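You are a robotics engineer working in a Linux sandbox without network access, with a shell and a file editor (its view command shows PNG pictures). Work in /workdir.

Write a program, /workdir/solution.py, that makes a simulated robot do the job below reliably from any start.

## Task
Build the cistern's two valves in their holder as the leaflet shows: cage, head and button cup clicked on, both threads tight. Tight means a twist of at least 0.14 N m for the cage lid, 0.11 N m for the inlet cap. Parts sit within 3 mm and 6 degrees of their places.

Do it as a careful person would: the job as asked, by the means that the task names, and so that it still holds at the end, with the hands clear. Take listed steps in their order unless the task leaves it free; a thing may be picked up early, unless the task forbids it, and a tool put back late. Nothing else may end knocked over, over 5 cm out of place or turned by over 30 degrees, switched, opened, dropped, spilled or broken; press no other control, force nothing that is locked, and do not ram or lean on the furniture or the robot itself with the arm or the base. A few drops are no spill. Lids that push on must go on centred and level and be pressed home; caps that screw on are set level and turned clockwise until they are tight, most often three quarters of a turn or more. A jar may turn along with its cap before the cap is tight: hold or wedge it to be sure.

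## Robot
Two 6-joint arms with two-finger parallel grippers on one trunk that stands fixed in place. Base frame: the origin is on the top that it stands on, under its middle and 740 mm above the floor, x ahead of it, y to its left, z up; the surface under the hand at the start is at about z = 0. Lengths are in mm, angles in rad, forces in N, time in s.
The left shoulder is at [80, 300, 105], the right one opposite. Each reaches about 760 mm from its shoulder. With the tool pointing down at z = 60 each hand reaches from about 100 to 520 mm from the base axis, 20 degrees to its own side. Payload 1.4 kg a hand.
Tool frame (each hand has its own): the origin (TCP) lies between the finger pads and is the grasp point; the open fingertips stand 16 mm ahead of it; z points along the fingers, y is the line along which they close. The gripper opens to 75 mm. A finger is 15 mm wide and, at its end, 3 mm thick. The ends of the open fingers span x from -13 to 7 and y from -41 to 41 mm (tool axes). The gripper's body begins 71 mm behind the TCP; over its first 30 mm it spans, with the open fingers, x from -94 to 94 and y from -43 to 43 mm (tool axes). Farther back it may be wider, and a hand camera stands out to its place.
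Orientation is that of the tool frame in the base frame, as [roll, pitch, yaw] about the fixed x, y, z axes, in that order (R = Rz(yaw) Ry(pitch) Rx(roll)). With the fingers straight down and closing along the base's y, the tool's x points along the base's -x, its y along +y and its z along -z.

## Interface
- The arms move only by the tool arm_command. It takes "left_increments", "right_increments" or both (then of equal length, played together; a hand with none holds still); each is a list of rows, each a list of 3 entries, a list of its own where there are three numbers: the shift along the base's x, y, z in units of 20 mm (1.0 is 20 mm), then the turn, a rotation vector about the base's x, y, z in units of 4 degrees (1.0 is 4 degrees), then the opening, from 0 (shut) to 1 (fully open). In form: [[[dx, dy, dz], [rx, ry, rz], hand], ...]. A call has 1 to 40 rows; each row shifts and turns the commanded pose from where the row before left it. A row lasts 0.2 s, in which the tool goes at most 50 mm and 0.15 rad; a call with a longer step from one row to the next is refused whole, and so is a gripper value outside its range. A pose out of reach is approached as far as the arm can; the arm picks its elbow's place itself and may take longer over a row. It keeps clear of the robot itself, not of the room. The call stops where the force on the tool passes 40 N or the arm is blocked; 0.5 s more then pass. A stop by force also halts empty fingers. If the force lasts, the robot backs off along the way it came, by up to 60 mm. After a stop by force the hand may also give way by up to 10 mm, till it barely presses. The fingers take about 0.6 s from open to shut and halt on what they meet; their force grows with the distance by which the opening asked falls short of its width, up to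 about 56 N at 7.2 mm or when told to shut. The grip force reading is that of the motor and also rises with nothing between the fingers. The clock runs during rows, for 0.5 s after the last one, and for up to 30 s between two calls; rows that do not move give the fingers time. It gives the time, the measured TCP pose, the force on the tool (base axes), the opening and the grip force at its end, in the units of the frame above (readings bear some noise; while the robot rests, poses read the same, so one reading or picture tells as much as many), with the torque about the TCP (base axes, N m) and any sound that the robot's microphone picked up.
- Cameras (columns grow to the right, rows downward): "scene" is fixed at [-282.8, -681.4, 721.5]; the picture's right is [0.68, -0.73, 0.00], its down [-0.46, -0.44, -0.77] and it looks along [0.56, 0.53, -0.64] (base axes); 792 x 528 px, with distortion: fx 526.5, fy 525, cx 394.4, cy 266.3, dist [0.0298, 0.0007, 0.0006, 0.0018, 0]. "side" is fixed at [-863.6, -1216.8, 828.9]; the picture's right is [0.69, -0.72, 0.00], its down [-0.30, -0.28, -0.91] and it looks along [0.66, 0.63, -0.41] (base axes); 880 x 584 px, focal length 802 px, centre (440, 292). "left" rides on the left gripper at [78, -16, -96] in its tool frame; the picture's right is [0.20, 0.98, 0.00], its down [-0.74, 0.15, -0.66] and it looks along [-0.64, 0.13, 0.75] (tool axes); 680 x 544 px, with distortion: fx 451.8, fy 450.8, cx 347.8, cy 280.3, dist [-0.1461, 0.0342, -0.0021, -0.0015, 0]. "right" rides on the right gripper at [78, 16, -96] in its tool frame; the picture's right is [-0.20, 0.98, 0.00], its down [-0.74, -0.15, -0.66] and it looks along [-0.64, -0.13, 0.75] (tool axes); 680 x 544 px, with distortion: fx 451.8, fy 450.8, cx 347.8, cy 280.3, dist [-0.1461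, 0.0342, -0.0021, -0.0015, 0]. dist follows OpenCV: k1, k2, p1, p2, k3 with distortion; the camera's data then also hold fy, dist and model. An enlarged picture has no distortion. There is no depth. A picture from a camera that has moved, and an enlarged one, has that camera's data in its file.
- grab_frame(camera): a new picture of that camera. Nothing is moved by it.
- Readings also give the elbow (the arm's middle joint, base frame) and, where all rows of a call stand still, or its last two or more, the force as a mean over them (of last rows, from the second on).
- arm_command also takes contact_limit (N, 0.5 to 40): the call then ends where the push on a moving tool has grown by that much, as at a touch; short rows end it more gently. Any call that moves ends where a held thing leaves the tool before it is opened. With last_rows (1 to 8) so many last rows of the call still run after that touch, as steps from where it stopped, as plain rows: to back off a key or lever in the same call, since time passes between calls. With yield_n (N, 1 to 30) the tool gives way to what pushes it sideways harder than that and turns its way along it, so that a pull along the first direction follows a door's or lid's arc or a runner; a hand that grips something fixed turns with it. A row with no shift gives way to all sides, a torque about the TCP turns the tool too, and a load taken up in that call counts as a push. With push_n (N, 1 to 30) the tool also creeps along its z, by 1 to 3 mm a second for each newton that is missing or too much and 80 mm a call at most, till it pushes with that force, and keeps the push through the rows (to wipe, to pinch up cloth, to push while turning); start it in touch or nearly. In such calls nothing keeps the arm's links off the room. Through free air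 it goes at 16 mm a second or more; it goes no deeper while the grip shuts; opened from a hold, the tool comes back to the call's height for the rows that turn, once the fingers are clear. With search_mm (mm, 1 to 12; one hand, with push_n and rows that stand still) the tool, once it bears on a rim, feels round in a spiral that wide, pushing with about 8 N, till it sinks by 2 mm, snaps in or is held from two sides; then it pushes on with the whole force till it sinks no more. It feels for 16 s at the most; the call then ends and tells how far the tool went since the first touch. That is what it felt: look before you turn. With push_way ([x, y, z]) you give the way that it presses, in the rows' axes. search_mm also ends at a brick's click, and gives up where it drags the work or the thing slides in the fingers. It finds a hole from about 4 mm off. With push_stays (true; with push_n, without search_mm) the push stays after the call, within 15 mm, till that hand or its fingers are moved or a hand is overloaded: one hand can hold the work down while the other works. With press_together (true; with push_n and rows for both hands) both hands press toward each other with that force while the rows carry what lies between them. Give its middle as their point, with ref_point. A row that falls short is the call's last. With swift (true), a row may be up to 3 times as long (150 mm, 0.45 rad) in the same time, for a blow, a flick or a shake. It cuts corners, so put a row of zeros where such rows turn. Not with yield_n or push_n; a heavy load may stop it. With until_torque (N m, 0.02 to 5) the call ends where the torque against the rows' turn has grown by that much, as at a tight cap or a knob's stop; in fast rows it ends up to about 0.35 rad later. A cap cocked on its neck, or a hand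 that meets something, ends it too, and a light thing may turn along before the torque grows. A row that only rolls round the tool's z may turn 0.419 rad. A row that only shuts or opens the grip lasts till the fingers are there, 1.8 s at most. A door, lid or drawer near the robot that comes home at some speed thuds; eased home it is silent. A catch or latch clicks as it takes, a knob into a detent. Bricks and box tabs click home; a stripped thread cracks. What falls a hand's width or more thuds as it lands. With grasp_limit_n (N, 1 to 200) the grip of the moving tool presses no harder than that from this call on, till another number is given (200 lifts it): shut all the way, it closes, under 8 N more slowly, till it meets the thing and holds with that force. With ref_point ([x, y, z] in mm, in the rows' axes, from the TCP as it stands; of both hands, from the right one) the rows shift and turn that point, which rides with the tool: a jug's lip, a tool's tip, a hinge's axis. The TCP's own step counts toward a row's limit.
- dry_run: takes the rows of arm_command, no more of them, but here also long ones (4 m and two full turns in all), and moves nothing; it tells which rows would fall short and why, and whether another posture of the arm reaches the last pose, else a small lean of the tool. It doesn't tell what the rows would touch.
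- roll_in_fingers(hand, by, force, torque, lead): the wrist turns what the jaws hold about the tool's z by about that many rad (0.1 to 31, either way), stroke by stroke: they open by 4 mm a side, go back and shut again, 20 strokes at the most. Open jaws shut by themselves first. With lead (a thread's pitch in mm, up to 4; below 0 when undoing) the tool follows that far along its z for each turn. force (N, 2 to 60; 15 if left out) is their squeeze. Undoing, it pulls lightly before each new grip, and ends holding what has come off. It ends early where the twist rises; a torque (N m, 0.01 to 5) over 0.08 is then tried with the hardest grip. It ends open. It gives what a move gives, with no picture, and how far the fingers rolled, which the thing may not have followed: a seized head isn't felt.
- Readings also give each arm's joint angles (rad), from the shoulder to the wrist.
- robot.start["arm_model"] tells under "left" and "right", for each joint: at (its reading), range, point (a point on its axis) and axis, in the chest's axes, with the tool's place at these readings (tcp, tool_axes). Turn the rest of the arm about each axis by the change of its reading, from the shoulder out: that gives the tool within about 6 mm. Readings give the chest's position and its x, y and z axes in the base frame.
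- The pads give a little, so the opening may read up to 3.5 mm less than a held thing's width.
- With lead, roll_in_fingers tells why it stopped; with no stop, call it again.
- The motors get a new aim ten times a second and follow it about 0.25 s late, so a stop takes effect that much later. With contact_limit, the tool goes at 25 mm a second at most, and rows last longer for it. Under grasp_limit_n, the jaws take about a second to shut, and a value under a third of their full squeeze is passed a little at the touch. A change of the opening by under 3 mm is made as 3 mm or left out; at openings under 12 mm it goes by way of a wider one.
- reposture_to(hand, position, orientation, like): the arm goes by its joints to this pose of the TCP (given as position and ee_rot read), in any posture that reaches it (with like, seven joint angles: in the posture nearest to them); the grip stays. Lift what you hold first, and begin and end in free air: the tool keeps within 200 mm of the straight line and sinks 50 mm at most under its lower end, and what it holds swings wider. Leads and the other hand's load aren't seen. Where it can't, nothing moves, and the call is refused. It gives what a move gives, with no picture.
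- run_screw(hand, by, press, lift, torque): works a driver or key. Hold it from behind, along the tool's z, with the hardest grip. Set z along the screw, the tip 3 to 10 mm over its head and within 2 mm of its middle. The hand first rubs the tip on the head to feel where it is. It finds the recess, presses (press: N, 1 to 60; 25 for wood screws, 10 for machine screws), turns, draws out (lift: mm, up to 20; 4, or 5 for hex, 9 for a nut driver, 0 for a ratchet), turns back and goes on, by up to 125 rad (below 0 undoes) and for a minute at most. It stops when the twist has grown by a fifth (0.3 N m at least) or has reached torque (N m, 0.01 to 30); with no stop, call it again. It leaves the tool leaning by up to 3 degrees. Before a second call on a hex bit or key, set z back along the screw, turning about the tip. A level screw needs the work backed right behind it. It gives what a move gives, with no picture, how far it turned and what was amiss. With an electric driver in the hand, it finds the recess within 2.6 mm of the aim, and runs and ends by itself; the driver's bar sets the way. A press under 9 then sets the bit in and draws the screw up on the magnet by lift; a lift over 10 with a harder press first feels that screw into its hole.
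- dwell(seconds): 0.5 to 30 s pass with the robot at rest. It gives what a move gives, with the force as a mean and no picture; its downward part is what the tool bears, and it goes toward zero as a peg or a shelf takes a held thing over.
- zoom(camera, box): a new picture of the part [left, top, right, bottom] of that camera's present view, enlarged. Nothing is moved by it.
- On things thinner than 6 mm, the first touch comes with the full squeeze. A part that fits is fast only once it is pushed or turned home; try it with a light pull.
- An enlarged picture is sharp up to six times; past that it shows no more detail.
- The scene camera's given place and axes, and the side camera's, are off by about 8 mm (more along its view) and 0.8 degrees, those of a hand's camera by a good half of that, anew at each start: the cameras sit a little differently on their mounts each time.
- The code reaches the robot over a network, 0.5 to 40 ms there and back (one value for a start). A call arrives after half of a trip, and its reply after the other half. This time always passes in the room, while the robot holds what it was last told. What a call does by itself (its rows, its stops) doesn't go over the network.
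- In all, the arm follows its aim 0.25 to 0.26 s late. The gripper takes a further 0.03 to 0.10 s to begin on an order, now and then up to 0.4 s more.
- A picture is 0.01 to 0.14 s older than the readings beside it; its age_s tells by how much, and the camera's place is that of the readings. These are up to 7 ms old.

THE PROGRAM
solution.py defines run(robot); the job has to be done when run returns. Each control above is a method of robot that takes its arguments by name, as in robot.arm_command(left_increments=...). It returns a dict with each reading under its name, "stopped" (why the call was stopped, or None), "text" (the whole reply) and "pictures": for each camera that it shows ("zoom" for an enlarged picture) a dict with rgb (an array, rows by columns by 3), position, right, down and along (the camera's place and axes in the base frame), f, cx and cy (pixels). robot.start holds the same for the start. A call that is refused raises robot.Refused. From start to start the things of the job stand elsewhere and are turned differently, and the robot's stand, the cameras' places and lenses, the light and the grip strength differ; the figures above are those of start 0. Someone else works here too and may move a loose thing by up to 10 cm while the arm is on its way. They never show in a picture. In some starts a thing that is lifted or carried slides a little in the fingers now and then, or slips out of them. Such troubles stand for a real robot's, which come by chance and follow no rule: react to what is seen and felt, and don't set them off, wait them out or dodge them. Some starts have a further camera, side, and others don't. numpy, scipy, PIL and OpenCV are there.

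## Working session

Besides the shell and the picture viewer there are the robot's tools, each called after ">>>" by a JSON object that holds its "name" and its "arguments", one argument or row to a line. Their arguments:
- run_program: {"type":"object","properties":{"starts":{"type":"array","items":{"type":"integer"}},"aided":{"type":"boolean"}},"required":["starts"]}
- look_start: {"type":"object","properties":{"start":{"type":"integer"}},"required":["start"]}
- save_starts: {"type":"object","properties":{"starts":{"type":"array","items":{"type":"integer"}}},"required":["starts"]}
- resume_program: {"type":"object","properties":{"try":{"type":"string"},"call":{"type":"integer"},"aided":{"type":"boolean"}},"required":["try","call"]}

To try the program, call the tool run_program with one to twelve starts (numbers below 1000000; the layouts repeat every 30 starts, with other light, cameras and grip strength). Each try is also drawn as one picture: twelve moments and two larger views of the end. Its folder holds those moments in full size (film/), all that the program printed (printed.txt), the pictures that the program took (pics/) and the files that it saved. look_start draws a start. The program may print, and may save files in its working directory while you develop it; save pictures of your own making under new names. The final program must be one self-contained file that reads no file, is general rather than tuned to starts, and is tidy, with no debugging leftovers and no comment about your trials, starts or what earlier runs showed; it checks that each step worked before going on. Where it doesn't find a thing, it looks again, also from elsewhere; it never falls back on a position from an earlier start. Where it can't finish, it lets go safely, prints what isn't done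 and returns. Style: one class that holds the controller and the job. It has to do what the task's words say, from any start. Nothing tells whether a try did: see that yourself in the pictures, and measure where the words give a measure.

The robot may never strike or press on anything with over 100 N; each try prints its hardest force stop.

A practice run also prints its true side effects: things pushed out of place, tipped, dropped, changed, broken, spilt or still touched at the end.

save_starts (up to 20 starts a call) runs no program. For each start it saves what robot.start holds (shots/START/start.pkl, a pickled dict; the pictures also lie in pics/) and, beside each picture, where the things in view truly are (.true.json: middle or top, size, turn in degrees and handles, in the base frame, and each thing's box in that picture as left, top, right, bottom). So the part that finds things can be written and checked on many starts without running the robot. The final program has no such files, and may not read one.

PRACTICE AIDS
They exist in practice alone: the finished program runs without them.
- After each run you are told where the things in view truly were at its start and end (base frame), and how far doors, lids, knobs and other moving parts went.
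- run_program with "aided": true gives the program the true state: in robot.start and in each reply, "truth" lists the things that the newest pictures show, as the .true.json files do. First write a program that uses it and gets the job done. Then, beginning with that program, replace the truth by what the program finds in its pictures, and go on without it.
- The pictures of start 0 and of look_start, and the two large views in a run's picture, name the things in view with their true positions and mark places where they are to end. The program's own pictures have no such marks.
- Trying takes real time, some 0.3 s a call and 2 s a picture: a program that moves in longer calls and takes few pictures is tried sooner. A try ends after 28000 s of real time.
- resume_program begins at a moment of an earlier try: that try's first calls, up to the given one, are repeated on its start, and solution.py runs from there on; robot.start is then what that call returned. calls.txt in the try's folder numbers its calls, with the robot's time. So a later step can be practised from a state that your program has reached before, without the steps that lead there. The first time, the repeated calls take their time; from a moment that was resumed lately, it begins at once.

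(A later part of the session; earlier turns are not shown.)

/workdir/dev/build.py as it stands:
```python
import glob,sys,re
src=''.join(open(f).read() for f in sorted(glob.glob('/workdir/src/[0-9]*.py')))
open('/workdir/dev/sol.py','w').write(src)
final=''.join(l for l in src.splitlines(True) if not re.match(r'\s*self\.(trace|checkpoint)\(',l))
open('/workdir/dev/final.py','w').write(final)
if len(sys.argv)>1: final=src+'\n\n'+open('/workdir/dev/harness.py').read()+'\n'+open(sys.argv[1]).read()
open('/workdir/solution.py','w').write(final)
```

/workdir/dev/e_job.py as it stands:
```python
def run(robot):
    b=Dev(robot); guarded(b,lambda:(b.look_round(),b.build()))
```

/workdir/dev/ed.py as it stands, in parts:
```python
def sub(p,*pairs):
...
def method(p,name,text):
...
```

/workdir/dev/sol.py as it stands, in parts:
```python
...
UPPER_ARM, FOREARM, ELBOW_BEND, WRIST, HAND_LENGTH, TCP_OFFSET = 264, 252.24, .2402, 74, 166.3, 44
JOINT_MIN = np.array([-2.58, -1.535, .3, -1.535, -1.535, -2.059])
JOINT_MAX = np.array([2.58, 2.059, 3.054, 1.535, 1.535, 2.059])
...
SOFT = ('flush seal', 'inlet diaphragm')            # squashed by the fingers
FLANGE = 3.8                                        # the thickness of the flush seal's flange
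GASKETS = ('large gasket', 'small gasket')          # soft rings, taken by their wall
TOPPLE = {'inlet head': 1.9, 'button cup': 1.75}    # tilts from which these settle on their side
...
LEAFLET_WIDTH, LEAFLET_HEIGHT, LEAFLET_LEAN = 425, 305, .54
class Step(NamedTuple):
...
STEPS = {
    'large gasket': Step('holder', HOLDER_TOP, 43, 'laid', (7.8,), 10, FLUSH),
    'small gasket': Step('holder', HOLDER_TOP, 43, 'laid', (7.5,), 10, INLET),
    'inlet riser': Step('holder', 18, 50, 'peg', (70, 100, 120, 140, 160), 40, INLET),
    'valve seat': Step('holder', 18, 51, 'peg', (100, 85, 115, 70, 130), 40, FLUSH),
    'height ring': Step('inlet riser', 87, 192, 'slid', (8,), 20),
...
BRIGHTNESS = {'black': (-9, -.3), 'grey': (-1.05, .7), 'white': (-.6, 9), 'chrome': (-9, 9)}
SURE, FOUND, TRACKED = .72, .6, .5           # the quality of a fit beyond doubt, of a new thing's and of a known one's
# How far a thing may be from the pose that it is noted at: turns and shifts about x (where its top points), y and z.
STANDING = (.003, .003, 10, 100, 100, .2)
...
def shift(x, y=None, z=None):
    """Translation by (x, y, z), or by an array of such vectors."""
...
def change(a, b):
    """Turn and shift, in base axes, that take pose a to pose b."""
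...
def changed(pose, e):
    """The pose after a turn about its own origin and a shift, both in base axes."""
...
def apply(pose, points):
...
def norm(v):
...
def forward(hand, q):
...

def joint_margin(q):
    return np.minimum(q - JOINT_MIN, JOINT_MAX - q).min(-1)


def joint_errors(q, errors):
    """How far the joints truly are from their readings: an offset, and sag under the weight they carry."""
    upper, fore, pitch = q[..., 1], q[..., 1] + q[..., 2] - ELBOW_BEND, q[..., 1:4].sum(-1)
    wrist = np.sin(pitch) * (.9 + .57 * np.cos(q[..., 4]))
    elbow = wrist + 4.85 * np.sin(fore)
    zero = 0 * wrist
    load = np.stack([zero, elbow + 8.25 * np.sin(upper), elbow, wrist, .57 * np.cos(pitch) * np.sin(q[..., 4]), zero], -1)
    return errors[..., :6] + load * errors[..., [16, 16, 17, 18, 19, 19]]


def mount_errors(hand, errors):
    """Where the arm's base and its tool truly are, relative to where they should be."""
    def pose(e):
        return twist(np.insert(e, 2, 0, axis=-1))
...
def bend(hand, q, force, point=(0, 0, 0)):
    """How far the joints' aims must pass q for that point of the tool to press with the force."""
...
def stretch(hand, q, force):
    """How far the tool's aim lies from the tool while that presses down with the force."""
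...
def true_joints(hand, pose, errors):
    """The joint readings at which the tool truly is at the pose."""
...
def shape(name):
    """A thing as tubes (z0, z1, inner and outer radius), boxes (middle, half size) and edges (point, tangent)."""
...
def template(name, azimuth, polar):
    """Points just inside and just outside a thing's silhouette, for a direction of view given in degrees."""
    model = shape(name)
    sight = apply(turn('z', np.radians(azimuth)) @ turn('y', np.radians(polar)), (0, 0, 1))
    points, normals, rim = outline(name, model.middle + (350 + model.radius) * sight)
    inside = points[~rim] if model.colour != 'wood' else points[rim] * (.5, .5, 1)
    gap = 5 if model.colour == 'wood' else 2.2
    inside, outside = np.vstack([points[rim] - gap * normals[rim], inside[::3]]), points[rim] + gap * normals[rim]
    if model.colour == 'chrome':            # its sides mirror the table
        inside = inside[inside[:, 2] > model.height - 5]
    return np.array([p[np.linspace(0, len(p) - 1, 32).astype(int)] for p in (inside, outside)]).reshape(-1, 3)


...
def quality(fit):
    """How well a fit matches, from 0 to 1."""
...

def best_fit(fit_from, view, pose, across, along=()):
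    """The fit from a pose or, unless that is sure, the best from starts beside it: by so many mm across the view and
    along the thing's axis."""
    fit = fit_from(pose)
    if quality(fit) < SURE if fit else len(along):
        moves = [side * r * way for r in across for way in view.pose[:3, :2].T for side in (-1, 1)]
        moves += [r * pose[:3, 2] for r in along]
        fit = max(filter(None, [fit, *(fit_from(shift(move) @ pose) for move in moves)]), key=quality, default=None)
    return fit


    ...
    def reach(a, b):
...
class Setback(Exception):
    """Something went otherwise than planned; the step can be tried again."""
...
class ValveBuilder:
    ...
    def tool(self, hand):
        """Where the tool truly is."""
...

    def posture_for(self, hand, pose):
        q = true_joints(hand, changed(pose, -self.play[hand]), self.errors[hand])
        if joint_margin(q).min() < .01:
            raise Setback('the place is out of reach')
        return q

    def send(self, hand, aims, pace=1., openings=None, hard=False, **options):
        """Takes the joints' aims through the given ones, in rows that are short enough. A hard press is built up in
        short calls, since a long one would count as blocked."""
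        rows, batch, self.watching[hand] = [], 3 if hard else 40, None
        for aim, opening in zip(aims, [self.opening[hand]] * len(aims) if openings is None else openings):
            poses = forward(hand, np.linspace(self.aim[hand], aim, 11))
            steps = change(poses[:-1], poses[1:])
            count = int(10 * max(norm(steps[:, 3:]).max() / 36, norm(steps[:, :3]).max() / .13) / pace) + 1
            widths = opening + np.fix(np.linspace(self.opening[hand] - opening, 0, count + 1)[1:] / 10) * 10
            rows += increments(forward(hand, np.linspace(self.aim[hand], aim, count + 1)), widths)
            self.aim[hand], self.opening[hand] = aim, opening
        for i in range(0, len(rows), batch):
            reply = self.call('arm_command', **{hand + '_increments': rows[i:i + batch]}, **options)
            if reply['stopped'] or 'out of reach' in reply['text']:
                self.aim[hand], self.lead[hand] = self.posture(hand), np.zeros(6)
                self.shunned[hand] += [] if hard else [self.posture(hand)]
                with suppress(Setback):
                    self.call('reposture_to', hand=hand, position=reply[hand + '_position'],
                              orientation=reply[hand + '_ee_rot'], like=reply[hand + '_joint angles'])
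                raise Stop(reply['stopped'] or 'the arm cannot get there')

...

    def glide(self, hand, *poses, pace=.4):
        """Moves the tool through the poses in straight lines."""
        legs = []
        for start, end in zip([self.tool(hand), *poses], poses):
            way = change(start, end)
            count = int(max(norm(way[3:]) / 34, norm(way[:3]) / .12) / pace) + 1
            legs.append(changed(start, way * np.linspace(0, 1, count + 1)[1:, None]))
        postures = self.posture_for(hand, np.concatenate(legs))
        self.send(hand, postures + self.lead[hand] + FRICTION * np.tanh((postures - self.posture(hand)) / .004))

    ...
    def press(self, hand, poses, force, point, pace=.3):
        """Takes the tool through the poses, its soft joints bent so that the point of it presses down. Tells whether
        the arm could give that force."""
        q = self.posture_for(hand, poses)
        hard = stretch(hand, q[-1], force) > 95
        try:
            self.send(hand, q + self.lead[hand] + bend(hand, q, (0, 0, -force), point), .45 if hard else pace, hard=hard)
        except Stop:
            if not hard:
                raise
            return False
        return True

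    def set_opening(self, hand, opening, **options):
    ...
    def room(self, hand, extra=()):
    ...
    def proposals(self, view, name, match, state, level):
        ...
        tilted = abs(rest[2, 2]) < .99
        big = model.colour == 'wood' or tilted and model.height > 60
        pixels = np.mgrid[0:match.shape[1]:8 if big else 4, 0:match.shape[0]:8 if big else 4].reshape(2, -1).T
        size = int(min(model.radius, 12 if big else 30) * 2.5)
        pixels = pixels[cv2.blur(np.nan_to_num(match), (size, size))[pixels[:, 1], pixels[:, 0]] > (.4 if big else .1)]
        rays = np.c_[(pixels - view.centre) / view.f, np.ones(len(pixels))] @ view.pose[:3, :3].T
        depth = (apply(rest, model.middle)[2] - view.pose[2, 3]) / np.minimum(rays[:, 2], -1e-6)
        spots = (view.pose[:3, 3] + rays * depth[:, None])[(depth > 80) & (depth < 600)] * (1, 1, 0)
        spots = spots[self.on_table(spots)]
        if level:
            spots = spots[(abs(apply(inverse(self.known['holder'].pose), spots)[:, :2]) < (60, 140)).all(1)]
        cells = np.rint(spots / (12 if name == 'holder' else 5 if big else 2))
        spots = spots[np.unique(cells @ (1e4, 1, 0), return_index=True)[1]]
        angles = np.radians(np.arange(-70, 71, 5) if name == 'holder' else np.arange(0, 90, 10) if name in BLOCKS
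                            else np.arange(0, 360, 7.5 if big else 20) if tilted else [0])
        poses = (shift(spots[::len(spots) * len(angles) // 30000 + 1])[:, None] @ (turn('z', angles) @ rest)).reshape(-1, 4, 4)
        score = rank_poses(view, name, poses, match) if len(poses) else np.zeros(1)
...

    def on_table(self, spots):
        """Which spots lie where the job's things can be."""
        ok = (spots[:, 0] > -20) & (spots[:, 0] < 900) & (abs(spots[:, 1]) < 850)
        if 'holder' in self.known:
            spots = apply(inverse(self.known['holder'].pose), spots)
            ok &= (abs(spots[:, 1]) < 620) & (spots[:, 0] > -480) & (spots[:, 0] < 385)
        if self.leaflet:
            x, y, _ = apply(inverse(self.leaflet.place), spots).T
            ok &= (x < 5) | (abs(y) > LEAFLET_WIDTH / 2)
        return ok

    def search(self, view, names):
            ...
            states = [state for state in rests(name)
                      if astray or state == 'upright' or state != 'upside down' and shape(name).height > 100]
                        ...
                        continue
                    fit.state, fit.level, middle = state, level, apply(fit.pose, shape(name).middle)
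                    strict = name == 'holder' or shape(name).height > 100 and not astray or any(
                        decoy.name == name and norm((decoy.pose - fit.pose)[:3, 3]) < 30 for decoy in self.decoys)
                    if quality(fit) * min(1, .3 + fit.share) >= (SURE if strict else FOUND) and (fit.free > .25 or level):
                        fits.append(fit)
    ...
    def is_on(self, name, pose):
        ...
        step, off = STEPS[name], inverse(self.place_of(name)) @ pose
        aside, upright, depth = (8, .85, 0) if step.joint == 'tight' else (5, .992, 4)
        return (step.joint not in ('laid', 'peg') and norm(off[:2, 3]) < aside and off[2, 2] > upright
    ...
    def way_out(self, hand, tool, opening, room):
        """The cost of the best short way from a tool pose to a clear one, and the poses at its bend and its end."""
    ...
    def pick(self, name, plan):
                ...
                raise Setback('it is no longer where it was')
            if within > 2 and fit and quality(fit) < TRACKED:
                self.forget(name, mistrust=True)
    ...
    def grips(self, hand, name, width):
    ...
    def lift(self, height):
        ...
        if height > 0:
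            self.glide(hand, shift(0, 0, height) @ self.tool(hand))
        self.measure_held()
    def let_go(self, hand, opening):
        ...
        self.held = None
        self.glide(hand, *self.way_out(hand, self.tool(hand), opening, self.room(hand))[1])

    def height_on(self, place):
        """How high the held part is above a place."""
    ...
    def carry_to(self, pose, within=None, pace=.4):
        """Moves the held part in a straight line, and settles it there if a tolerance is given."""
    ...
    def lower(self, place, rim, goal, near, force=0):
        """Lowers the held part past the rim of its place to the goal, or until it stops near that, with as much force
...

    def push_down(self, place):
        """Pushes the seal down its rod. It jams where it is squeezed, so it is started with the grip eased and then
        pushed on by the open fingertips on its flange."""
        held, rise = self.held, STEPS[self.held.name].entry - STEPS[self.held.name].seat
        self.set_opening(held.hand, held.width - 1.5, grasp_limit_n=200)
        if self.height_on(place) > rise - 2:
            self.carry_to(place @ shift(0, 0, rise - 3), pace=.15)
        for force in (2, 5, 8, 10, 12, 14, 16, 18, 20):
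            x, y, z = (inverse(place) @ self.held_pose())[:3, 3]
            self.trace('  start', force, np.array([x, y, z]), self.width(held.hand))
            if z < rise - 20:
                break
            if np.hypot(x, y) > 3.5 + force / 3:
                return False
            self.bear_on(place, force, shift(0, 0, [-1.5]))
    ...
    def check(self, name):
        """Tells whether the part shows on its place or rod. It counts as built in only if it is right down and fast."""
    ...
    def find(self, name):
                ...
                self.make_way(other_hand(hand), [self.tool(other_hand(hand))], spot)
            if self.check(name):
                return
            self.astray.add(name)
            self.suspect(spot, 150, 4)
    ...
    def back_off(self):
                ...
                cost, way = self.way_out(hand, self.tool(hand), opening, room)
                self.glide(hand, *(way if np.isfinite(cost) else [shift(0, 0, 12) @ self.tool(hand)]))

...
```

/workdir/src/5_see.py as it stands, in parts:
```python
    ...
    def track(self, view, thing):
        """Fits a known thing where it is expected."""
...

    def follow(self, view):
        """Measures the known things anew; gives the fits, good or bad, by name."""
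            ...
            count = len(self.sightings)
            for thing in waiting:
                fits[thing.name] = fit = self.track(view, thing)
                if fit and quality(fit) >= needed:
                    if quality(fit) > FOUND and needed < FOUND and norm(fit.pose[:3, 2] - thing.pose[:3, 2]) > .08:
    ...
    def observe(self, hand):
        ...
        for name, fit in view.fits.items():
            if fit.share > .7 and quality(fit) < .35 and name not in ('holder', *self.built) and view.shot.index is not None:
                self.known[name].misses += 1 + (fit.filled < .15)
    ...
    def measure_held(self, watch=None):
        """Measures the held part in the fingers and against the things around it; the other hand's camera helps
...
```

```bash
cd /workdir/dev; export OMP_NUM_THREADS=1; python - <<'EOF'
from ed import *
sub('1','''FLANGE = 3.8                                        # the thickness of the flush seal's flange
''','',
'''def joint_margin(q):
    return np.minimum(q - JOINT_MIN, JOINT_MAX - q).min(-1)
''','''def joint_margin(q):
    """How far the joints are from their ends. An elbow that is nearly straight has little reach left."""
    return np.minimum(np.minimum(q - JOINT_MIN, JOINT_MAX - q).min(-1), 1.3 * (q[..., 2] - ELBOW_BEND) ** 2 - .005)


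def within_range(hand, q):
    """The posture with all joints in range whose tool pose is the nearest, and how far off that is."""
    goal, weights = forward(hand, q), np.array([120] * 3 + [1] * 3)
    low, high = JOINT_MIN + .012, JOINT_MAX - .012
    for _ in range(4):
        q = np.clip(q, low, high)
        pose = forward(hand, q)
        slopes = change(pose, forward(hand, q + 1e-4 * np.eye(6))) * weights / 1e-4 * ((q > low) & (q < high))[:, None]
        q = q + np.linalg.solve(slopes @ slopes.T + 10 * np.eye(6), slopes @ (change(pose, goal) * weights))
    q = np.clip(q, low, high)
    return q, norm(change(forward(hand, q), goal) * weights)
''')
method('4','posture_for','''    def posture_for(self, hand, poses, slack=5):
        """The postures for tool poses, or the nearest ones if these are a little out of reach."""
        postures = true_joints(hand, changed(poses, -self.play[hand]), self.errors[hand])
        rows = postures.reshape(-1, 6)
        for i in np.flatnonzero(joint_margin(rows) < .012):
            rows[i], off = within_range(hand, rows[i])
            if off > slack:
                raise Setback('the place is out of reach')
        return rows.reshape(postures.shape)
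''')
sub('4','def glide(self, hand, *poses, pace=.4):','def glide(self, hand, *poses, pace=.4, slack=5):',
'postures = self.posture_for(hand, np.concatenate(legs))','postures = self.posture_for(hand, np.concatenate(legs), slack)',
'''        for aim, opening in zip(aims, [self.opening[hand]] * len(aims) if openings is None else openings):
''','''        aims = np.clip(aims, JOINT_MIN + .005, JOINT_MAX - .005)
        for aim, opening in zip(aims, [self.opening[hand]] * len(aims) if openings is None else openings):
''',
'''        hard = stretch(hand, q[-1], force) > 95
        try:
            self.send(hand, q + self.lead[hand] + bend(hand, q, (0, 0, -force), point), .45 if hard else pace, hard=hard)
''','''        aims, hard = q + self.lead[hand] + bend(hand, q, (0, 0, -force), point), stretch(hand, q[-1], force) > 95
        if joint_margin(aims).min() < -.08:
            return False
        try:
            self.send(hand, aims, .45 if hard else pace, hard=hard)
''')
method('7','push_down','''    def push_down(self, place):
        """Pushes the seal down its rod. It is set on the rod's tip and then taken anew, so hard that it cannot cock;
        without the rod in it, that grip would squash it flat."""
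        held, step = self.held, STEPS[self.held.name]
        height = min(self.height_on(place), step.entry - step.seat - 3)
        self.carry_to(place @ shift(0, 0, height), pace=.15)
        self.set_opening(held.hand, held.width + 5)
        self.carry_to(place @ shift(0, 0, min(height, step.entry - step.seat - 4)), .9)
        self.set_opening(held.hand, 0, grasp_limit_n=40)
        if not self.grips(held.hand, held.name, held.width):
            raise Setback('the fingers missed it')
        self.measure_held(apply(place, (0, 0, height + 6)))
        return self.lower(place, np.inf, 0, 3.5, 4)
''')
sub('7','self.glide(hand, shift(0, 0, height) @ self.tool(hand))','self.glide(hand, shift(0, 0, height) @ self.tool(hand), slack=15)',
'self.glide(hand, *self.way_out(hand, self.tool(hand), opening, self.room(hand))[1])','self.glide(hand, *self.way_out(hand, self.tool(hand), opening, self.room(hand))[1], slack=np.inf)',
'self.glide(hand, *(way if np.isfinite(cost) else [shift(0, 0, 12) @ self.tool(hand)]))','self.glide(hand, *(way if np.isfinite(cost) else [shift(0, 0, 12) @ self.tool(hand)]), slack=np.inf)',
'if within > 2 and fit and quality(fit) < TRACKED:','if within > 2 and fit and quality(fit) < DOUBTED:',
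'''            if self.check(name):
                return
            self.astray''','''            if name in self.known or self.check(name):
                return
            self.astray''')
sub('1','''SURE, FOUND, TRACKED = .72, .6, .5           # the quality of a fit beyond doubt, of a new thing's and of a known one's
''','''# The quality of a fit beyond doubt, of a new thing's, of a known one's, and of one that speaks against the thing.
SURE, FOUND, TRACKED, DOUBTED = .72, .6, .5, .35
''')
sub('6',"(8, .85, 0) if step.joint == 'tight'","(10, .6, 0) if step.joint == 'tight'")
sub('2','inside = inside[inside[:, 2] > model.height - 5]','inside = inside[inside[:, 2] > min(model.height - 5, inside[:, 2].max() - 1)]')
sub('3','''def best_fit(''','''def tracks(fit):
    """Does the fit show a thing that is known to be about there? Chrome mirrors the table, and shows less."""
    return bool(fit) and quality(fit) >= TRACKED - .1 * (shape(fit.name).colour == 'chrome')


def best_fit(''')
sub('5','if fit and quality(fit) >= needed:','if tracks(fit) and (needed < FOUND or quality(fit) >= needed):',
'''            for thing in waiting:
                fits[thing.name] = fit = self.track(view, thing)
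''','''            for thing in list(waiting):
                fits[thing.name] = fit = self.track(view, thing)
''','quality(fit) < .35 and','quality(fit) < DOUBTED and')
s=open('../src/5_see.py').read(); i=s.index('    def follow('); print(s[i:i+1300])
EOF
```

```text
    def follow(self, view):
        """Measures the known things anew; gives the fits, good or bad, by name."""
        fits, waiting = {}, list(self.known.values())
        for needed in (FOUND, TRACKED)[self.doubt(view) < 6:]:
            count = len(self.sightings)
            for thing in list(waiting):
                fits[thing.name] = fit = self.track(view, thing)
                if tracks(fit) and (needed < FOUND or quality(fit) >= needed):
                    if quality(fit) > FOUND and needed < FOUND and norm(fit.pose[:3, 2] - thing.pose[:3, 2]) > .08:
                        thing = self.known[thing.name] = self.add_thing(thing.name, fit.pose, LOOSE)
                    self.add_sighting(view, thing, fit)
            waiting = [thing for thing in waiting if fits[thing.name] and quality(fits[thing.name]) < needed]
            if len(self.sightings) > count:
                self.adjust(view)
        return {name: fit for name, fit in fits.items() if fit}

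    def forget(self, name, mistrust=False):
        """A thing is no longer where it was; the place is still kept off until it is found again. If what was seen
        there is mistrusted, only a sure sighting will bring it back."""
        self.last_seen[name] = self.known.pop(name)
        self.decoys += [self.last_se
```

```bash
cd /workdir/dev; export OMP_NUM_THREADS=1; python - <<'EOF'
from ed import *
sub('3','''def tracks(fit):
    """Does the fit show a thing that is known to be about there? Chrome mirrors the table, and shows less."""
    return bool(fit) and quality(fit) >= TRACKED - .1 * (shape(fit.name).colour == 'chrome')


''','')
sub('5','if tracks(fit) and (needed < FOUND or quality(fit) >= needed):','if fit and quality(fit) >= needed:','for thing in list(waiting):','for thing in waiting:',
'''    def on_table(self, spots):
        """Which spots lie where the job's things can be."""''','''    def on_table(self, spots, radius=0):
        """Which spots lie where the job's things of that radius can be."""''',
'ok &= (x < 5) | (abs(y) > LEAFLET_WIDTH / 2)','ok &= (x < 5 - .8 * radius) | (abs(y) > LEAFLET_WIDTH / 2)',
'spots = spots[self.on_table(spots)]','spots = spots[self.on_table(spots, min(model.radius, 28))]',
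'''                    strict = name == 'holder' or shape(name).height > 100 and not astray or any(
                        decoy.name == name and norm((decoy.pose - fit.pose)[:3, 3]) < 30 for decoy in self.decoys)
''','''                    strict = (name == 'holder' or shape(name).height > 100 and not astray
                              or shape(name).colour == 'chrome' and state != 'upright' and fit.free < .7
                              or any(d.name == name and norm((d.pose - fit.pose)[:3, 3]) < 30 for d in self.decoys))
''')
EOF
grep -n "FLANGE" ../src/*.py; python build.py e_job.py; python - <<'EOF'
from sol import *
import time
np.set_printoptions(precision=3,suppress=True)
for q in ([-.49,.55,1.66,1.56,-.98,.96],[1.06,.9,.24,1.25,.49,.64],[1.06,.9,.33,1.25,.49,.64],[-.7,.39,1.7,1.37,-1.18,-2.1],[-.7,.39,1.7,1.37,-1.56,-2.]):
    t=time.time(); print(*within_range('right',np.array(q)),time.time()-t)
print(joint_margin(np.array([[0,0,x,0,0,0] for x in (.3,.35,.4,.46,.6,.8,1)])))
for p in range(4,180,8): template('button cup',0,p); template('full flush ring',0,p)
EOF
python t50.py 2>&1 | head -1
```

```text
[-0.49   0.528  1.685  1.523 -0.985  0.988] 2.5203413418559752 0.0027997493743896484
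[1.06  0.865 0.312 1.212 0.49  0.64 ] 0.14243601062387934 0.002200603485107422
[1.06 0.9  0.33 1.25 0.49 0.64] 0.0 0.0020346641540527344
[-0.696  0.368  1.722  1.321 -1.177 -2.047] 2.1184523604476264 0.0020067691802978516
[-0.696  0.355  1.715  1.266 -1.523 -1.875] 4.568395493743766 0.0024302005767822266
[-0.     0.011  0.028  0.058  0.163  0.402  0.7  ]
cost 24.4 left h10 t-180 open 28 rest (array([448., 402.]), array([ 0.7, -0.7,  0. ])) 2.7913949489593506
```

>>> {"name": "run_program", "arguments": {
  "starts": [6,11,14,15,17,18,19,24,26,27,28,29]
}}

```text
start 6: the program ran to its end; ended at 1332 s after 969 calls; force stops 1, the hardest at 40 N; side effects: none; picture: runs/051_start6/film.png
truly, at the start (base frame, mm): large gasket middle [330.0, 480.0, 6.0], turned 112.0 degrees; valve seat middle [534.0, 245.0, 77.0], turned 81.0 degrees; flush seal middle [130.0, 218.0, 8.0], turned -158.0 degrees; lift tube middle [671.0, 151.0, 43.0], turned 159.0 degrees; flush float middle [410.0, 228.0, 18.0], turned 144.0 degrees; full flush ring middle [362.0, 301.0, 11.0], turned -142.0 degrees; half flush stud middle [241.0, 379.0, 16.0], turned 28.0 degrees; small gasket middle [311.0, 245.0, 5.0], turned 3.0 degrees; inlet riser middle [131.0, 1.0, 16.0], turned -130.0 degrees; height ring middle [292.0, 114.0, 7.0], turned 110.0 degrees; inlet float middle [469.0, -13.0, 24.0], turned 138.0 degrees; inlet diaphragm middle [396.0, -129.0, 14.0], turned -73.0 degrees; valve cage middle [825.0, 255.0, 28.0], turned -28.0 degrees; cage lid middle [631.0, 353.0, 14.0], turned -67.0 degrees; button cup middle [710.0, 421.0, 14.0], turned 80.0 degrees; inlet head middle [245.0, -254.0, 19.0], turned 57.0 degrees
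truly, at the end (base frame, mm): large gasket middle [449.0, 109.0, 46.0], turned 85.0 degrees; valve seat middle [449.0, 110.0, 95.0], turned 43.0 degrees; flush seal middle [449.0, 110.0, 77.0], turned 108.0 degrees; lift tube middle [449.0, 110.0, 128.0], turned 167.0 degrees; flush float middle [448.0, 110.0, 107.0], turned 104.0 degrees; full flush ring middle [362.0, 301.0, 11.0], turned -142.0 degrees; half flush stud middle [241.0, 379.0, 16.0], turned 28.0 degrees; small gasket middle [353.0, 14.0, 45.0], turned -55.0 degrees; inlet riser middle [354.0, 14.0, 114.0], turned 131.0 degrees; height ring middle [354.0, 14.0, 112.0], turned 102.0 degrees; inlet float middle [354.0, 15.0, 143.0], turned 112.0 degrees; inlet diaphragm middle [353.0, 14.0, 232.0], turned -128.0 degrees; valve cage middle [449.0, 110.0, 119.0], turned 88.0 degrees; cage lid middle [449.0, 110.0, 181.0], turned -89.0 degrees; button cup middle [710.0, 421.0, 14.0], turned 80.0 degrees; inlet head middle [354.0, 14.0, 211.0], turned 64.0 degrees
Stopped: the button cup could not be built in. Not done: button cup, full flush ring, half flush stud

start 11: the program ran to its end; ended at 1124 s after 912 calls; force stops 0; side effects: none; picture: runs/051_start11/film.png
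truly, at the start (base frame, mm): large gasket middle [152.0, -218.0, 6.0], turned 173.0 degrees; valve seat middle [194.0, -42.0, 77.0], turned -107.0 degrees; flush seal middle [298.0, 52.0, 8.0], turned -84.0 degrees; lift tube middle [160.0, -119.0, 43.0], turned 67.0 degrees; flush float middle [269.0, -124.0, 18.0], turned -81.0 degrees; full flush ring middle [378.0, 186.0, 11.0], turned -66.0 degrees; half flush stud middle [576.0, 56.0, 16.0], turned -1.0 degrees; small gasket middle [380.0, -601.0, 5.0], turned 47.0 degrees; inlet riser middle [189.0, -455.0, 16.0], turned -106.0 degrees; height ring middle [260.0, -386.0, 7.0], turned 0.0 degrees; inlet float middle [482.0, -338.0, 24.0], turned -51.0 degrees; inlet diaphragm middle [179.0, -323.0, 14.0], turned 121.0 degrees; valve cage middle [481.0, 96.0, 28.0], turned -171.0 degrees; cage lid middle [308.0, 270.0, 14.0], turned -173.0 degrees; button cup middle [139.0, 99.0, 14.0], turned 168.0 degrees; inlet head middle [505.0, -536.0, 19.0], turned -14.0 degrees
truly, at the end (base frame, mm): large gasket middle [389.0, -155.0, 46.0], turned -141.0 degrees; valve seat middle [390.0, -155.0, 95.0], turned 178.0 degrees; flush seal middle [390.0, -155.0, 77.0], turned -126.0 degrees; flush float middle [389.0, -155.0, 107.0], turned -70.0 degrees; full flush ring middle [390.0, -155.0, 209.0], turned -113.0 degrees; half flush stud middle [390.0, -155.0, 214.0], turned -19.0 degrees; small gasket middle [389.0, -290.0, 45.0], turned 154.0 degrees; inlet riser middle [390.0, -290.0, 114.0], turned 87.0 degrees; height ring middle [390.0, -290.0, 112.0], turned 85.0 degrees; inlet float middle [389.0, -290.0, 143.0], turned -84.0 degrees; inlet diaphragm middle [390.0, -290.0, 232.0], turned -176.0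 degrees; valve cage middle [390.0, -155.0, 119.0], turned 163.0 degrees; cage lid middle [390.0, -155.0, 181.0], turned -180.0 degrees; button cup middle [390.0, -155.0, 197.0], turned 54.0 degrees; inlet head middle [390.0, -290.0, 211.0], turned -32.0 degrees; inlet cap middle [390.0, -290.0, 234.0], turned -7.0 degrees

start 14: the program ran to its end; ended at 1111 s after 895 calls; force stops 0; side effects: none; picture: runs/051_start14/film.png
truly, at the start (base frame, mm): large gasket middle [548.0, -14.0, 6.0], turned -39.0 degrees; valve seat middle [481.0, -241.0, 77.0], turned 93.0 degrees; flush seal middle [267.0, -328.0, 8.0], turned -52.0 degrees; lift tube middle [281.0, -184.0, 43.0], turned 0.0 degrees; flush float middle [359.0, 27.0, 18.0], turned 92.0 degrees; full flush ring middle [194.0, 8.0, 11.0], turned 152.0 degrees; half flush stud middle [511.0, -147.0, 16.0], turned -84.0 degrees; small gasket middle [143.0, -385.0, 5.0], turned -35.0 degrees; inlet riser middle [289.0, -485.0, 16.0], turned 28.0 degrees; height ring middle [104.0, -453.0, 7.0], turned -130.0 degrees; inlet float middle [108.0, -620.0, 24.0], turned -3.0 degrees; inlet diaphragm middle [456.0, -619.0, 14.0], turned 41.0 degrees; valve cage middle [375.0, 183.0, 28.0], turned 80.0 degrees; cage lid middle [201.0, -169.0, 14.0], turned -13.0 degrees; button cup middle [170.0, -267.0, 14.0], turned -139.0 degrees; inlet head middle [267.0, -256.0, 19.0], turned -13.0 degrees
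truly, at the end (base frame, mm): large gasket middle [390.0, -255.0, 46.0], turned -109.0 degrees; valve seat middle [390.0, -255.0, 95.0], turned 89.0 degrees; flush seal middle [390.0, -255.0, 77.0], turned -46.0 degrees; lift tube middle [390.0, -256.0, 128.0], turned 15.0 degrees; flush float middle [391.0, -256.0, 107.0], turned 13.0 degrees; full flush ring middle [390.0, -256.0, 209.0], turned 46.0 degrees; half flush stud middle [390.0, -256.0, 214.0], turned -36.0 degrees; small gasket middle [390.0, -391.0, 45.0], turned 75.0 degrees; inlet riser middle [390.0, -390.0, 114.0], turned 87.0 degrees; height ring middle [390.0, -390.0, 112.0], turned -166.0 degrees; inlet float middle [389.0, -389.0, 143.0], turned 22.0 degrees; inlet diaphragm middle [390.0, -390.0, 232.0], turned -125.0 degrees; valve cage middle [390.0, -255.0, 119.0], turned 53.0 degrees; cage lid middle [390.0, -255.0, 181.0], turned 45.0 degrees; button cup middle [390.0, -255.0, 197.0], turned 177.0 degrees; inlet head middle [390.0, -390.0, 211.0], turned 141.0 degrees

start 15: the program ran to its end; ended at 1145 s after 853 calls; force stops 0; side effects: none; picture: runs/051_start15/film.png
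truly, at the start (base frame, mm): large gasket middle [211.0, -236.0, 6.0], turned 123.0 degrees; valve seat middle [295.0, 66.0, 77.0], turned -155.0 degrees; flush seal middle [332.0, -568.0, 8.0], turned 155.0 degrees; lift tube middle [474.0, -14.0, 43.0], turned 93.0 degrees; flush float middle [153.0, 19.0, 18.0], turned -89.0 degrees; full flush ring middle [260.0, -32.0, 11.0], turned -22.0 degrees; half flush stud middle [486.0, -153.0, 16.0], turned 15.0 degrees; small gasket middle [150.0, -148.0, 5.0], turned 29.0 degrees; inlet riser middle [253.0, -590.0, 16.0], turned 174.0 degrees; height ring middle [54.0, -558.0, 7.0], turned 133.0 degrees; inlet float middle [476.0, -311.0, 24.0], turned 1.0 degrees; inlet diaphragm middle [317.0, -305.0, 14.0], turned -83.0 degrees; valve cage middle [411.0, 194.0, 28.0], turned 5.0 degrees; cage lid middle [494.0, 109.0, 14.0], turned -170.0 degrees; button cup middle [40.0, -108.0, 14.0], turned 101.0 degrees; inlet head middle [120.0, -437.0, 19.0], turned 109.0 degrees
truly, at the end (base frame, mm): large gasket middle [389.0, -255.0, 46.0], turned 177.0 degrees; valve seat middle [390.0, -255.0, 95.0], turned 179.0 degrees; flush seal middle [390.0, -255.0, 77.0], turned -156.0 degrees; lift tube middle [390.0, -255.0, 128.0], turned 55.0 degrees; flush float middle [391.0, -255.0, 107.0], turned 142.0 degrees; full flush ring middle [390.0, -255.0, 209.0], turned -12.0 degrees; half flush stud middle [390.0, -255.0, 214.0], turned 25.0 degrees; small gasket middle [390.0, -390.0, 45.0], turned -61.0 degrees; inlet riser middle [390.0, -390.0, 114.0], turned 87.0 degrees; height ring middle [390.0, -390.0, 112.0], turned -74.0 degrees; inlet float middle [390.0, -391.0, 143.0], turned -29.0 degrees; inlet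 diaphragm middle [391.0, -390.0, 232.0], turned -118.0 degrees; valve cage middle [390.0, -255.0, 119.0], turned 136.0 degrees; cage lid middle [390.0, -255.0, 181.0], turned -147.0 degrees; button cup middle [390.0, -255.0, 197.0], turned -69.0 degrees; inlet head middle [390.0, -390.0, 211.0], turned 58.0 degrees

start 17: the program ran to its end; ended at 1138 s after 934 calls; force stops 0; side effects: none; picture: runs/051_start17/film.png
truly, at the start (base frame, mm): large gasket middle [309.0, 146.0, 6.0], turned 163.0 degrees; valve seat middle [251.0, -29.0, 77.0], turned 99.0 degrees; flush seal middle [503.0, -177.0, 8.0], turned 105.0 degrees; lift tube middle [132.0, 215.0, 43.0], turned -93.0 degrees; flush float middle [259.0, -104.0, 18.0], turned -97.0 degrees; full flush ring middle [387.0, 264.0, 11.0], turned -125.0 degrees; half flush stud middle [377.0, 359.0, 16.0], turned 112.0 degrees; small gasket middle [510.0, -19.0, 5.0], turned -124.0 degrees; inlet riser middle [369.0, -536.0, 16.0], turned 78.0 degrees; height ring middle [500.0, -255.0, 7.0], turned 69.0 degrees; inlet float middle [290.0, -309.0, 24.0], turned -145.0 degrees; inlet diaphragm middle [173.0, -86.0, 14.0], turned 140.0 degrees; valve cage middle [502.0, 215.0, 28.0], turned 89.0 degrees; cage lid middle [278.0, 336.0, 14.0], turned -170.0 degrees; button cup middle [157.0, 297.0, 14.0], turned -23.0 degrees; inlet head middle [175.0, -199.0, 19.0], turned -180.0 degrees
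truly, at the end (base frame, mm): large gasket middle [390.0, -55.0, 46.0], turned 114.0 degrees; valve seat middle [390.0, -55.0, 95.0], turned 89.0 degrees; flush seal middle [390.0, -55.0, 77.0], turned 5.0 degrees; lift tube middle [390.0, -54.0, 128.0], turned 154.0 degrees; flush float middle [390.0, -54.0, 107.0], turned -77.0 degrees; full flush ring middle [389.0, -55.0, 209.0], turned -117.0 degrees; half flush stud middle [389.0, -54.0, 214.0], turned 106.0 degrees; small gasket middle [390.0, -190.0, 45.0], turned -122.0 degrees; inlet riser middle [390.0, -190.0, 114.0], turned 87.0 degrees; height ring middle [390.0, -190.0, 112.0], turned 12.0 degrees; inlet float middle [390.0, -191.0, 143.0], turned -85.0 degrees; inlet diaphragm middle [390.0, -190.0, 232.0], turned 5.0 degrees; valve cage middle [390.0, -55.0, 119.0], turned -158.0 degrees; cage lid middle [390.0, -55.0, 181.0], turned 106.0 degrees; button cup middle [390.0, -55.0, 197.0], turned -119.0 degrees; inlet head middle [390.0, -190.0, 211.0], turned -163.0 degrees

start 18: the program ran to its end; ended at 1409 s after 1099 calls; force stops 0; side effects: none; picture: runs/051_start18/film.png
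truly, at the start (base frame, mm): large gasket middle [258.0, -71.0, 6.0], turned 53.0 degrees; valve seat middle [336.0, 341.0, 83.0], turned -83.0 degrees; flush seal middle [477.0, 155.0, 8.0], turned 141.0 degrees; lift tube middle [282.0, 36.0, 43.0], turned 139.0 degrees; flush float middle [160.0, 507.0, 18.0], turned -104.0 degrees; full flush ring middle [631.0, 360.0, 11.0], turned 140.0 degrees; half flush stud middle [285.0, 408.0, 16.0], turned -99.0 degrees; small gasket middle [146.0, 100.0, 5.0], turned -138.0 degrees; inlet riser middle [465.0, -296.0, 16.0], turned 167.0 degrees; height ring middle [494.0, 10.0, 7.0], turned -20.0 degrees; inlet float middle [144.0, -4.0, 24.0], turned 36.0 degrees; inlet diaphragm middle [92.0, -92.0, 14.0], turned -53.0 degrees; valve cage middle [380.0, 580.0, 28.0], turned 122.0 degrees; cage lid middle [165.0, 184.0, 14.0], turned 20.0 degrees; button cup middle [216.0, 393.0, 14.0], turned -50.0 degrees; inlet head middle [276.0, -190.0, 19.0], turned 166.0 degrees
truly, at the end (base frame, mm): large gasket middle [390.0, 146.0, 46.0], turned 97.0 degrees; valve seat middle [390.0, 145.0, 95.0], turned -92.0 degrees; flush seal middle [390.0, 145.0, 77.0], turned 170.0 degrees; flush float middle [390.0, 144.0, 107.0], turned -151.0 degrees; full flush ring middle [389.0, 145.0, 209.0], turned 105.0 degrees; half flush stud middle [389.0, 145.0, 214.0], turned -104.0 degrees; small gasket middle [390.0, 10.0, 45.0], turned 142.0 degrees; inlet riser middle [390.0, 10.0, 114.0], turned 177.0 degrees; height ring middle [389.0, 10.0, 112.0], turned -82.0 degrees; inlet float middle [390.0, 10.0, 143.0], turned -56.0 degrees; inlet diaphragm middle [390.0, 10.0, 232.0], turned 30.0 degrees; valve cage middle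 [390.0, 145.0, 119.0], turned -95.0 degrees; cage lid middle [390.0, 145.0, 181.0], turned -14.0 degrees; button cup middle [390.0, 145.0, 197.0], turned -161.0 degrees; inlet head middle [390.0, 10.0, 211.0], turned 174.0 degrees; inlet cap middle [390.0, 10.0, 234.0], turned 15.0 degrees

start 19: the program ran to its end; ended at 1230 s after 888 calls; force stops 0; side effects: none; picture: runs/051_start19/film.png
truly, at the start (base frame, mm): large gasket middle [157.0, 229.0, 6.0], turned 80.0 degrees; valve seat middle [187.0, 383.0, 77.0], turned -114.0 degrees; flush seal middle [333.0, 276.0, 8.0], turned -104.0 degrees; lift tube middle [268.0, 403.0, 43.0], turned 48.0 degrees; flush float middle [139.0, 77.0, 18.0], turned -79.0 degrees; full flush ring middle [256.0, 514.0, 11.0], turned -95.0 degrees; half flush stud middle [233.0, 287.0, 16.0], turned 14.0 degrees; small gasket middle [241.0, 108.0, 5.0], turned -31.0 degrees; inlet riser middle [202.0, -89.0, 16.0], turned 113.0 degrees; height ring middle [191.0, -200.0, 7.0], turned 33.0 degrees; inlet float middle [260.0, -305.0, 24.0], turned -119.0 degrees; inlet diaphragm middle [451.0, -242.0, 14.0], turned 167.0 degrees; valve cage middle [542.0, 381.0, 28.0], turned 91.0 degrees; cage lid middle [405.0, 515.0, 14.0], turned 113.0 degrees; button cup middle [253.0, 178.0, 14.0], turned 93.0 degrees; inlet head middle [313.0, 29.0, 19.0], turned -54.0 degrees
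truly, at the end (base frame, mm): large gasket middle [389.0, 145.0, 46.0], turned 71.0 degrees; valve seat middle [390.0, 145.0, 95.0], turned 180.0 degrees; flush seal middle [390.0, 145.0, 77.0], turned -126.0 degrees; lift tube middle [390.0, 145.0, 128.0], turned 37.0 degrees; flush float middle [390.0, 146.0, 107.0], turned -54.0 degrees; full flush ring middle [390.0, 145.0, 209.0], turned -106.0 degrees; half flush stud middle [391.0, 144.0, 214.0], turned 48.0 degrees; small gasket middle [390.0, 9.0, 45.0], turned -60.0 degrees; inlet riser middle [390.0, 10.0, 114.0], turned 87.0 degrees; height ring middle [390.0, 11.0, 112.0], turned 130.0 degrees; inlet float middle [390.0, 11.0, 143.0], turned -79.0 degrees; valve cage middle [390.0, 145.0, 119.0], turned 121.0 degrees; cage lid middle [390.0, 145.0, 181.0], turned 114.0 degrees; button cup middle [390.0, 145.0, 197.0], turned 37.0 degrees; inlet head middle [390.0, 10.0, 211.0], turned 157.0 degrees; inlet cap middle [390.0, 10.0, 234.0], turned 139.0 degrees

start 24: the program ran to its end; ended at 1136 s after 901 calls; force stops 0; side effects: none; picture: runs/051_start24/film.png
truly, at the start (base frame, mm): large gasket middle [291.0, 223.0, 6.0], turned -60.0 degrees; valve seat middle [527.0, 638.0, 77.0], turned 177.0 degrees; flush seal middle [281.0, 414.0, 8.0], turned 48.0 degrees; lift tube middle [85.0, 549.0, 43.0], turned 47.0 degrees; flush float middle [136.0, 444.0, 18.0], turned 169.0 degrees; full flush ring middle [458.0, 749.0, 11.0], turned 86.0 degrees; half flush stud middle [201.0, 406.0, 16.0], turned 59.0 degrees; small gasket middle [206.0, 197.0, 5.0], turned -53.0 degrees; inlet riser middle [493.0, 301.0, 16.0], turned -2.0 degrees; height ring middle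 [238.0, -97.0, 7.0], turned -67.0 degrees; inlet float middle [166.0, 113.0, 24.0], turned 173.0 degrees; inlet diaphragm middle [485.0, 140.0, 14.0], turned -93.0 degrees; valve cage middle [263.0, 726.0, 28.0], turned -49.0 degrees; cage lid middle [321.0, 562.0, 14.0], turned 106.0 degrees; button cup middle [88.0, 651.0, 14.0], turned 146.0 degrees; inlet head middle [254.0, 84.0, 19.0], turned 12.0 degrees
truly, at the end (base frame, mm): large gasket middle [390.0, 346.0, 46.0], turned -66.0 degrees; valve seat middle [390.0, 345.0, 95.0], turned 179.0 degrees; flush seal middle [390.0, 345.0, 77.0], turned 12.0 degrees; lift tube middle [390.0, 345.0, 129.0], turned 9.0 degrees; flush float middle [390.0, 345.0, 108.0], turned 175.0 degrees; full flush ring middle [390.0, 345.0, 209.0], turned 44.0 degrees; half flush stud middle [390.0, 345.0, 214.0], turned 77.0 degrees; small gasket middle [390.0, 210.0, 45.0], turned -40.0 degrees; inlet riser middle [390.0, 210.0, 114.0], turned -3.0 degrees; height ring middle [390.0, 210.0, 112.0], turned 4.0 degrees; inlet float middle [390.0, 210.0, 143.0], turned 170.0 degrees; inlet diaphragm middle [390.0, 209.0, 232.0], turned -148.0 degrees; valve cage middle [390.0, 345.0, 119.0], turned 140.0 degrees; cage lid middle [390.0, 345.0, 181.0], turned 68.0 degrees; button cup middle [390.0, 345.0, 197.0], turned 90.0 degrees; inlet head middle [390.0, 210.0, 211.0], turned 104.0 degrees

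start 26: the program ran to its end; ended at 1014 s after 810 calls; force stops 0; side effects: none; picture: runs/051_start26/film.png
truly, at the start (base frame, mm): large gasket middle [126.0, -134.0, 6.0], turned -10.0 degrees; valve seat middle [187.0, -49.0, 77.0], turned 26.0 degrees; flush seal middle [196.0, 49.0, 8.0], turned -2.0 degrees; lift tube middle [378.0, -68.0, 43.0], turned -4.0 degrees; flush float middle [279.0, -96.0, 18.0], turned 131.0 degrees; full flush ring middle [509.0, 51.0, 11.0], turned 129.0 degrees; half flush stud middle [523.0, 116.0, 16.0], turned -103.0 degrees; small gasket middle [313.0, 16.0, 5.0], turned 128.0 degrees; inlet riser middle [525.0, -486.0, 16.0], turned 162.0 degrees; height ring middle [472.0, -522.0, 7.0], turned -141.0 degrees; inlet float middle [281.0, -182.0, 24.0], turned -167.0 degrees; inlet diaphragm middle [219.0, -411.0, 14.0], turned 89.0 degrees; valve cage middle [174.0, 151.0, 28.0], turned 160.0 degrees; cage lid middle [304.0, 129.0, 14.0], turned -126.0 degrees; button cup middle [367.0, 276.0, 14.0], turned -147.0 degrees; inlet head middle [392.0, -527.0, 19.0], turned 13.0 degrees
truly, at the end (base frame, mm): large gasket middle [390.0, -155.0, 46.0], turned 11.0 degrees; valve seat middle [390.0, -155.0, 95.0], turned 0.0 degrees; flush seal middle [390.0, -155.0, 77.0], turned -129.0 degrees; lift tube middle [390.0, -155.0, 128.0], turned 18.0 degrees; flush float middle [390.0, -154.0, 107.0], turned 141.0 degrees; full flush ring middle [390.0, -156.0, 209.0], turned 143.0 degrees; half flush stud middle [390.0, -156.0, 214.0], turned -90.0 degrees; small gasket middle [391.0, -290.0, 45.0], turned 97.0 degrees; inlet riser middle [390.0, -290.0, 114.0], turned -3.0 degrees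; height ring middle [390.0, -290.0, 112.0], turned -109.0 degrees; inlet float middle [389.0, -290.0, 143.0], turned -148.0 degrees; inlet diaphragm middle [390.0, -290.0, 232.0], turned 126.0 degrees; valve cage middle [390.0, -155.0, 119.0], turned 173.0 degrees; cage lid middle [390.0, -155.0, 181.0], turned -115.0 degrees; button cup middle [390.0, -155.0, 197.0], turned -180.0 degrees; inlet head middle [390.0, -290.0, 211.0], turned -25.0 degrees

start 27: the program ran to its end; ended at 1052 s after 799 calls; force stops 0; side effects: none; picture: runs/051_start27/film.png
truly, at the start (base frame, mm): large gasket middle [261.0, -317.0, 6.0], turned 171.0 degrees; valve seat middle [512.0, -10.0, 77.0], turned -177.0 degrees; flush seal middle [188.0, -394.0, 8.0], turned 8.0 degrees; lift tube middle [263.0, -409.0, 43.0], turned -160.0 degrees; flush float middle [189.0, 76.0, 18.0], turned 175.0 degrees; full flush ring middle [100.0, -99.0, 11.0], turned -73.0 degrees; half flush stud middle [259.0, 79.0, 16.0], turned -87.0 degrees; small gasket middle [152.0, -250.0, 5.0], turned 102.0 degrees; inlet riser middle [436.0, -470.0, 16.0], turned -78.0 degrees; height ring middle [100.0, -482.0, 7.0], turned 116.0 degrees; inlet float middle [336.0, -561.0, 24.0], turned -78.0 degrees; inlet diaphragm middle [215.0, -645.0, 14.0], turned -36.0 degrees; valve cage middle [481.0, -200.0, 28.0], turned 91.0 degrees; cage lid middle [312.0, -43.0, 14.0], turned 0.0 degrees; button cup middle [339.0, -129.0, 14.0], turned 79.0 degrees; inlet head middle [240.0, -239.0, 19.0], turned -101.0 degrees
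truly, at the end (base frame, mm): large gasket middle [390.0, -254.0, 46.0], turned -107.0 degrees; valve seat middle [390.0, -255.0, 95.0], turned 178.0 degrees; flush seal middle [390.0, -255.0, 77.0], turned 29.0 degrees; lift tube middle [390.0, -255.0, 128.0], turned -169.0 degrees; flush float middle [389.0, -255.0, 107.0], turned 62.0 degrees; full flush ring middle [391.0, -255.0, 209.0], turned 164.0 degrees; half flush stud middle [390.0, -255.0, 214.0], turned -165.0 degrees; small gasket middle [390.0, -390.0, 45.0], turned 126.0 degrees; inlet riser middle [390.0, -390.0, 114.0], turned -4.0 degrees; height ring middle [390.0, -390.0, 112.0], turned 144.0 degrees; inlet float middle [390.0, -389.0, 143.0], turned -83.0 degrees; inlet diaphragm middle [389.0, -390.0, 232.0], turned -53.0 degrees; valve cage middle [390.0, -255.0, 119.0], turned 149.0 degrees; cage lid middle [390.0, -255.0, 181.0], turned 38.0 degrees; button cup middle [390.0, -255.0, 197.0], turned 91.0 degrees; inlet head middle [390.0, -390.0, 211.0], turned -131.0 degrees

start 28: the program ran to its end; ended at 1086 s after 905 calls; force stops 0; side effects: none; picture: runs/051_start28/film.png
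truly, at the start (base frame, mm): large gasket middle [139.0, 69.0, 6.0], turned -174.0 degrees; valve seat middle [185.0, 355.0, 77.0], turned 97.0 degrees; flush seal middle [485.0, 45.0, 8.0], turned -8.0 degrees; lift tube middle [182.0, 145.0, 43.0], turned -12.0 degrees; flush float middle [306.0, 524.0, 18.0], turned 36.0 degrees; full flush ring middle [270.0, 625.0, 11.0], turned -32.0 degrees; half flush stud middle [304.0, 368.0, 16.0], turned -150.0 degrees; small gasket middle [492.0, 174.0, 5.0], turned 177.0 degrees; inlet riser middle [238.0, -41.0, 16.0], turned -82.0 degrees; height ring middle [241.0, 96.0, 7.0], turned 156.0 degrees; inlet float middle [262.0, -90.0, 24.0], turned -77.0 degrees; inlet diaphragm middle [354.0, -112.0, 14.0], turned -142.0 degrees; valve cage middle [481.0, 571.0, 28.0], turned 59.0 degrees; cage lid middle [124.0, 440.0, 14.0], turned 153.0 degrees; button cup middle [270.0, 271.0, 14.0], turned -13.0 degrees; inlet head middle [102.0, -53.0, 19.0], turned 157.0 degrees
truly, at the end (base frame, mm): large gasket middle [390.0, 245.0, 46.0], turned -150.0 degrees; valve seat middle [390.0, 245.0, 95.0], turned -2.0 degrees; flush seal middle [390.0, 245.0, 77.0], turned 45.0 degrees; lift tube middle [390.0, 245.0, 128.0], turned 80.0 degrees; flush float middle [391.0, 245.0, 107.0], turned 10.0 degrees; full flush ring middle [390.0, 245.0, 209.0], turned -71.0 degrees; half flush stud middle [391.0, 245.0, 214.0], turned -116.0 degrees; small gasket middle [391.0, 110.0, 45.0], turned -150.0 degrees; inlet riser middle [390.0, 110.0, 114.0], turned 86.0 degrees; height ring middle [390.0, 110.0, 112.0], turned -144.0 degrees; inlet float middle [390.0, 110.0, 143.0], turned -58.0 degrees; inlet diaphragm middle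 [390.0, 110.0, 232.0], turned -161.0 degrees; valve cage middle [390.0, 245.0, 119.0], turned -156.0 degrees; cage lid middle [390.0, 245.0, 181.0], turned 7.0 degrees; button cup middle [390.0, 245.0, 197.0], turned -37.0 degrees; inlet head middle [390.0, 110.0, 211.0], turned -104.0 degrees

start 29: the program ran to its end; ended at 1001 s after 776 calls; force stops 0; side effects: none; picture: runs/051_start29/film.png
truly, at the start (base frame, mm): large gasket middle [260.0, -47.0, 6.0], turned -18.0 degrees; valve seat middle [334.0, 354.0, 77.0], turned 10.0 degrees; flush seal middle [165.0, -62.0, 8.0], turned 77.0 degrees; lift tube middle [431.0, 278.0, 43.0], turned 3.0 degrees; flush float middle [489.0, 110.0, 18.0], turned -33.0 degrees; full flush ring middle [224.0, 297.0, 11.0], turned 48.0 degrees; half flush stud middle [281.0, 46.0, 16.0], turned -118.0 degrees; small gasket middle [210.0, -309.0, 5.0], turned -10.0 degrees; inlet riser middle [198.0, -154.0, 16.0], turned 79.0 degrees; height ring middle [493.0, -122.0, 7.0], turned -164.0 degrees; inlet float middle [332.0, -284.0, 24.0], turned -68.0 degrees; inlet diaphragm middle [486.0, -366.0, 14.0], turned -100.0 degrees; valve cage middle [569.0, 275.0, 28.0], turned 136.0 degrees; cage lid middle [509.0, 391.0, 14.0], turned 88.0 degrees; button cup middle [167.0, 214.0, 14.0], turned -74.0 degrees; inlet head middle [252.0, -238.0, 19.0], turned 84.0 degrees
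truly, at the end (base frame, mm): large gasket middle [390.0, 46.0, 46.0], turned 20.0 degrees; valve seat middle [390.0, 45.0, 95.0], turned -2.0 degrees; flush seal middle [390.0, 45.0, 77.0], turned -147.0 degrees; lift tube middle [390.0, 45.0, 128.0], turned -14.0 degrees; flush float middle [390.0, 45.0, 107.0], turned -49.0 degrees; full flush ring middle [390.0, 45.0, 209.0], turned 19.0 degrees; half flush stud middle [389.0, 44.0, 214.0], turned -149.0 degrees; small gasket middle [390.0, -90.0, 45.0], turned 39.0 degrees; inlet riser middle [390.0, -90.0, 114.0], turned 87.0 degrees; height ring middle [390.0, -89.0, 112.0], turned 144.0 degrees; inlet float middle [390.0, -89.0, 143.0], turned 15.0 degrees; inlet diaphragm middle [389.0, -91.0, 232.0], turned -114.0 degrees; valve cage middle [390.0, 45.0, 119.0], turned 90.0 degrees; cage lid middle [390.0, 45.0, 181.0], turned 56.0 degrees; button cup middle [390.0, 45.0, 197.0], turned -88.0 degrees; inlet head middle [390.0, -90.0, 211.0], turned 25.0 degrees
```

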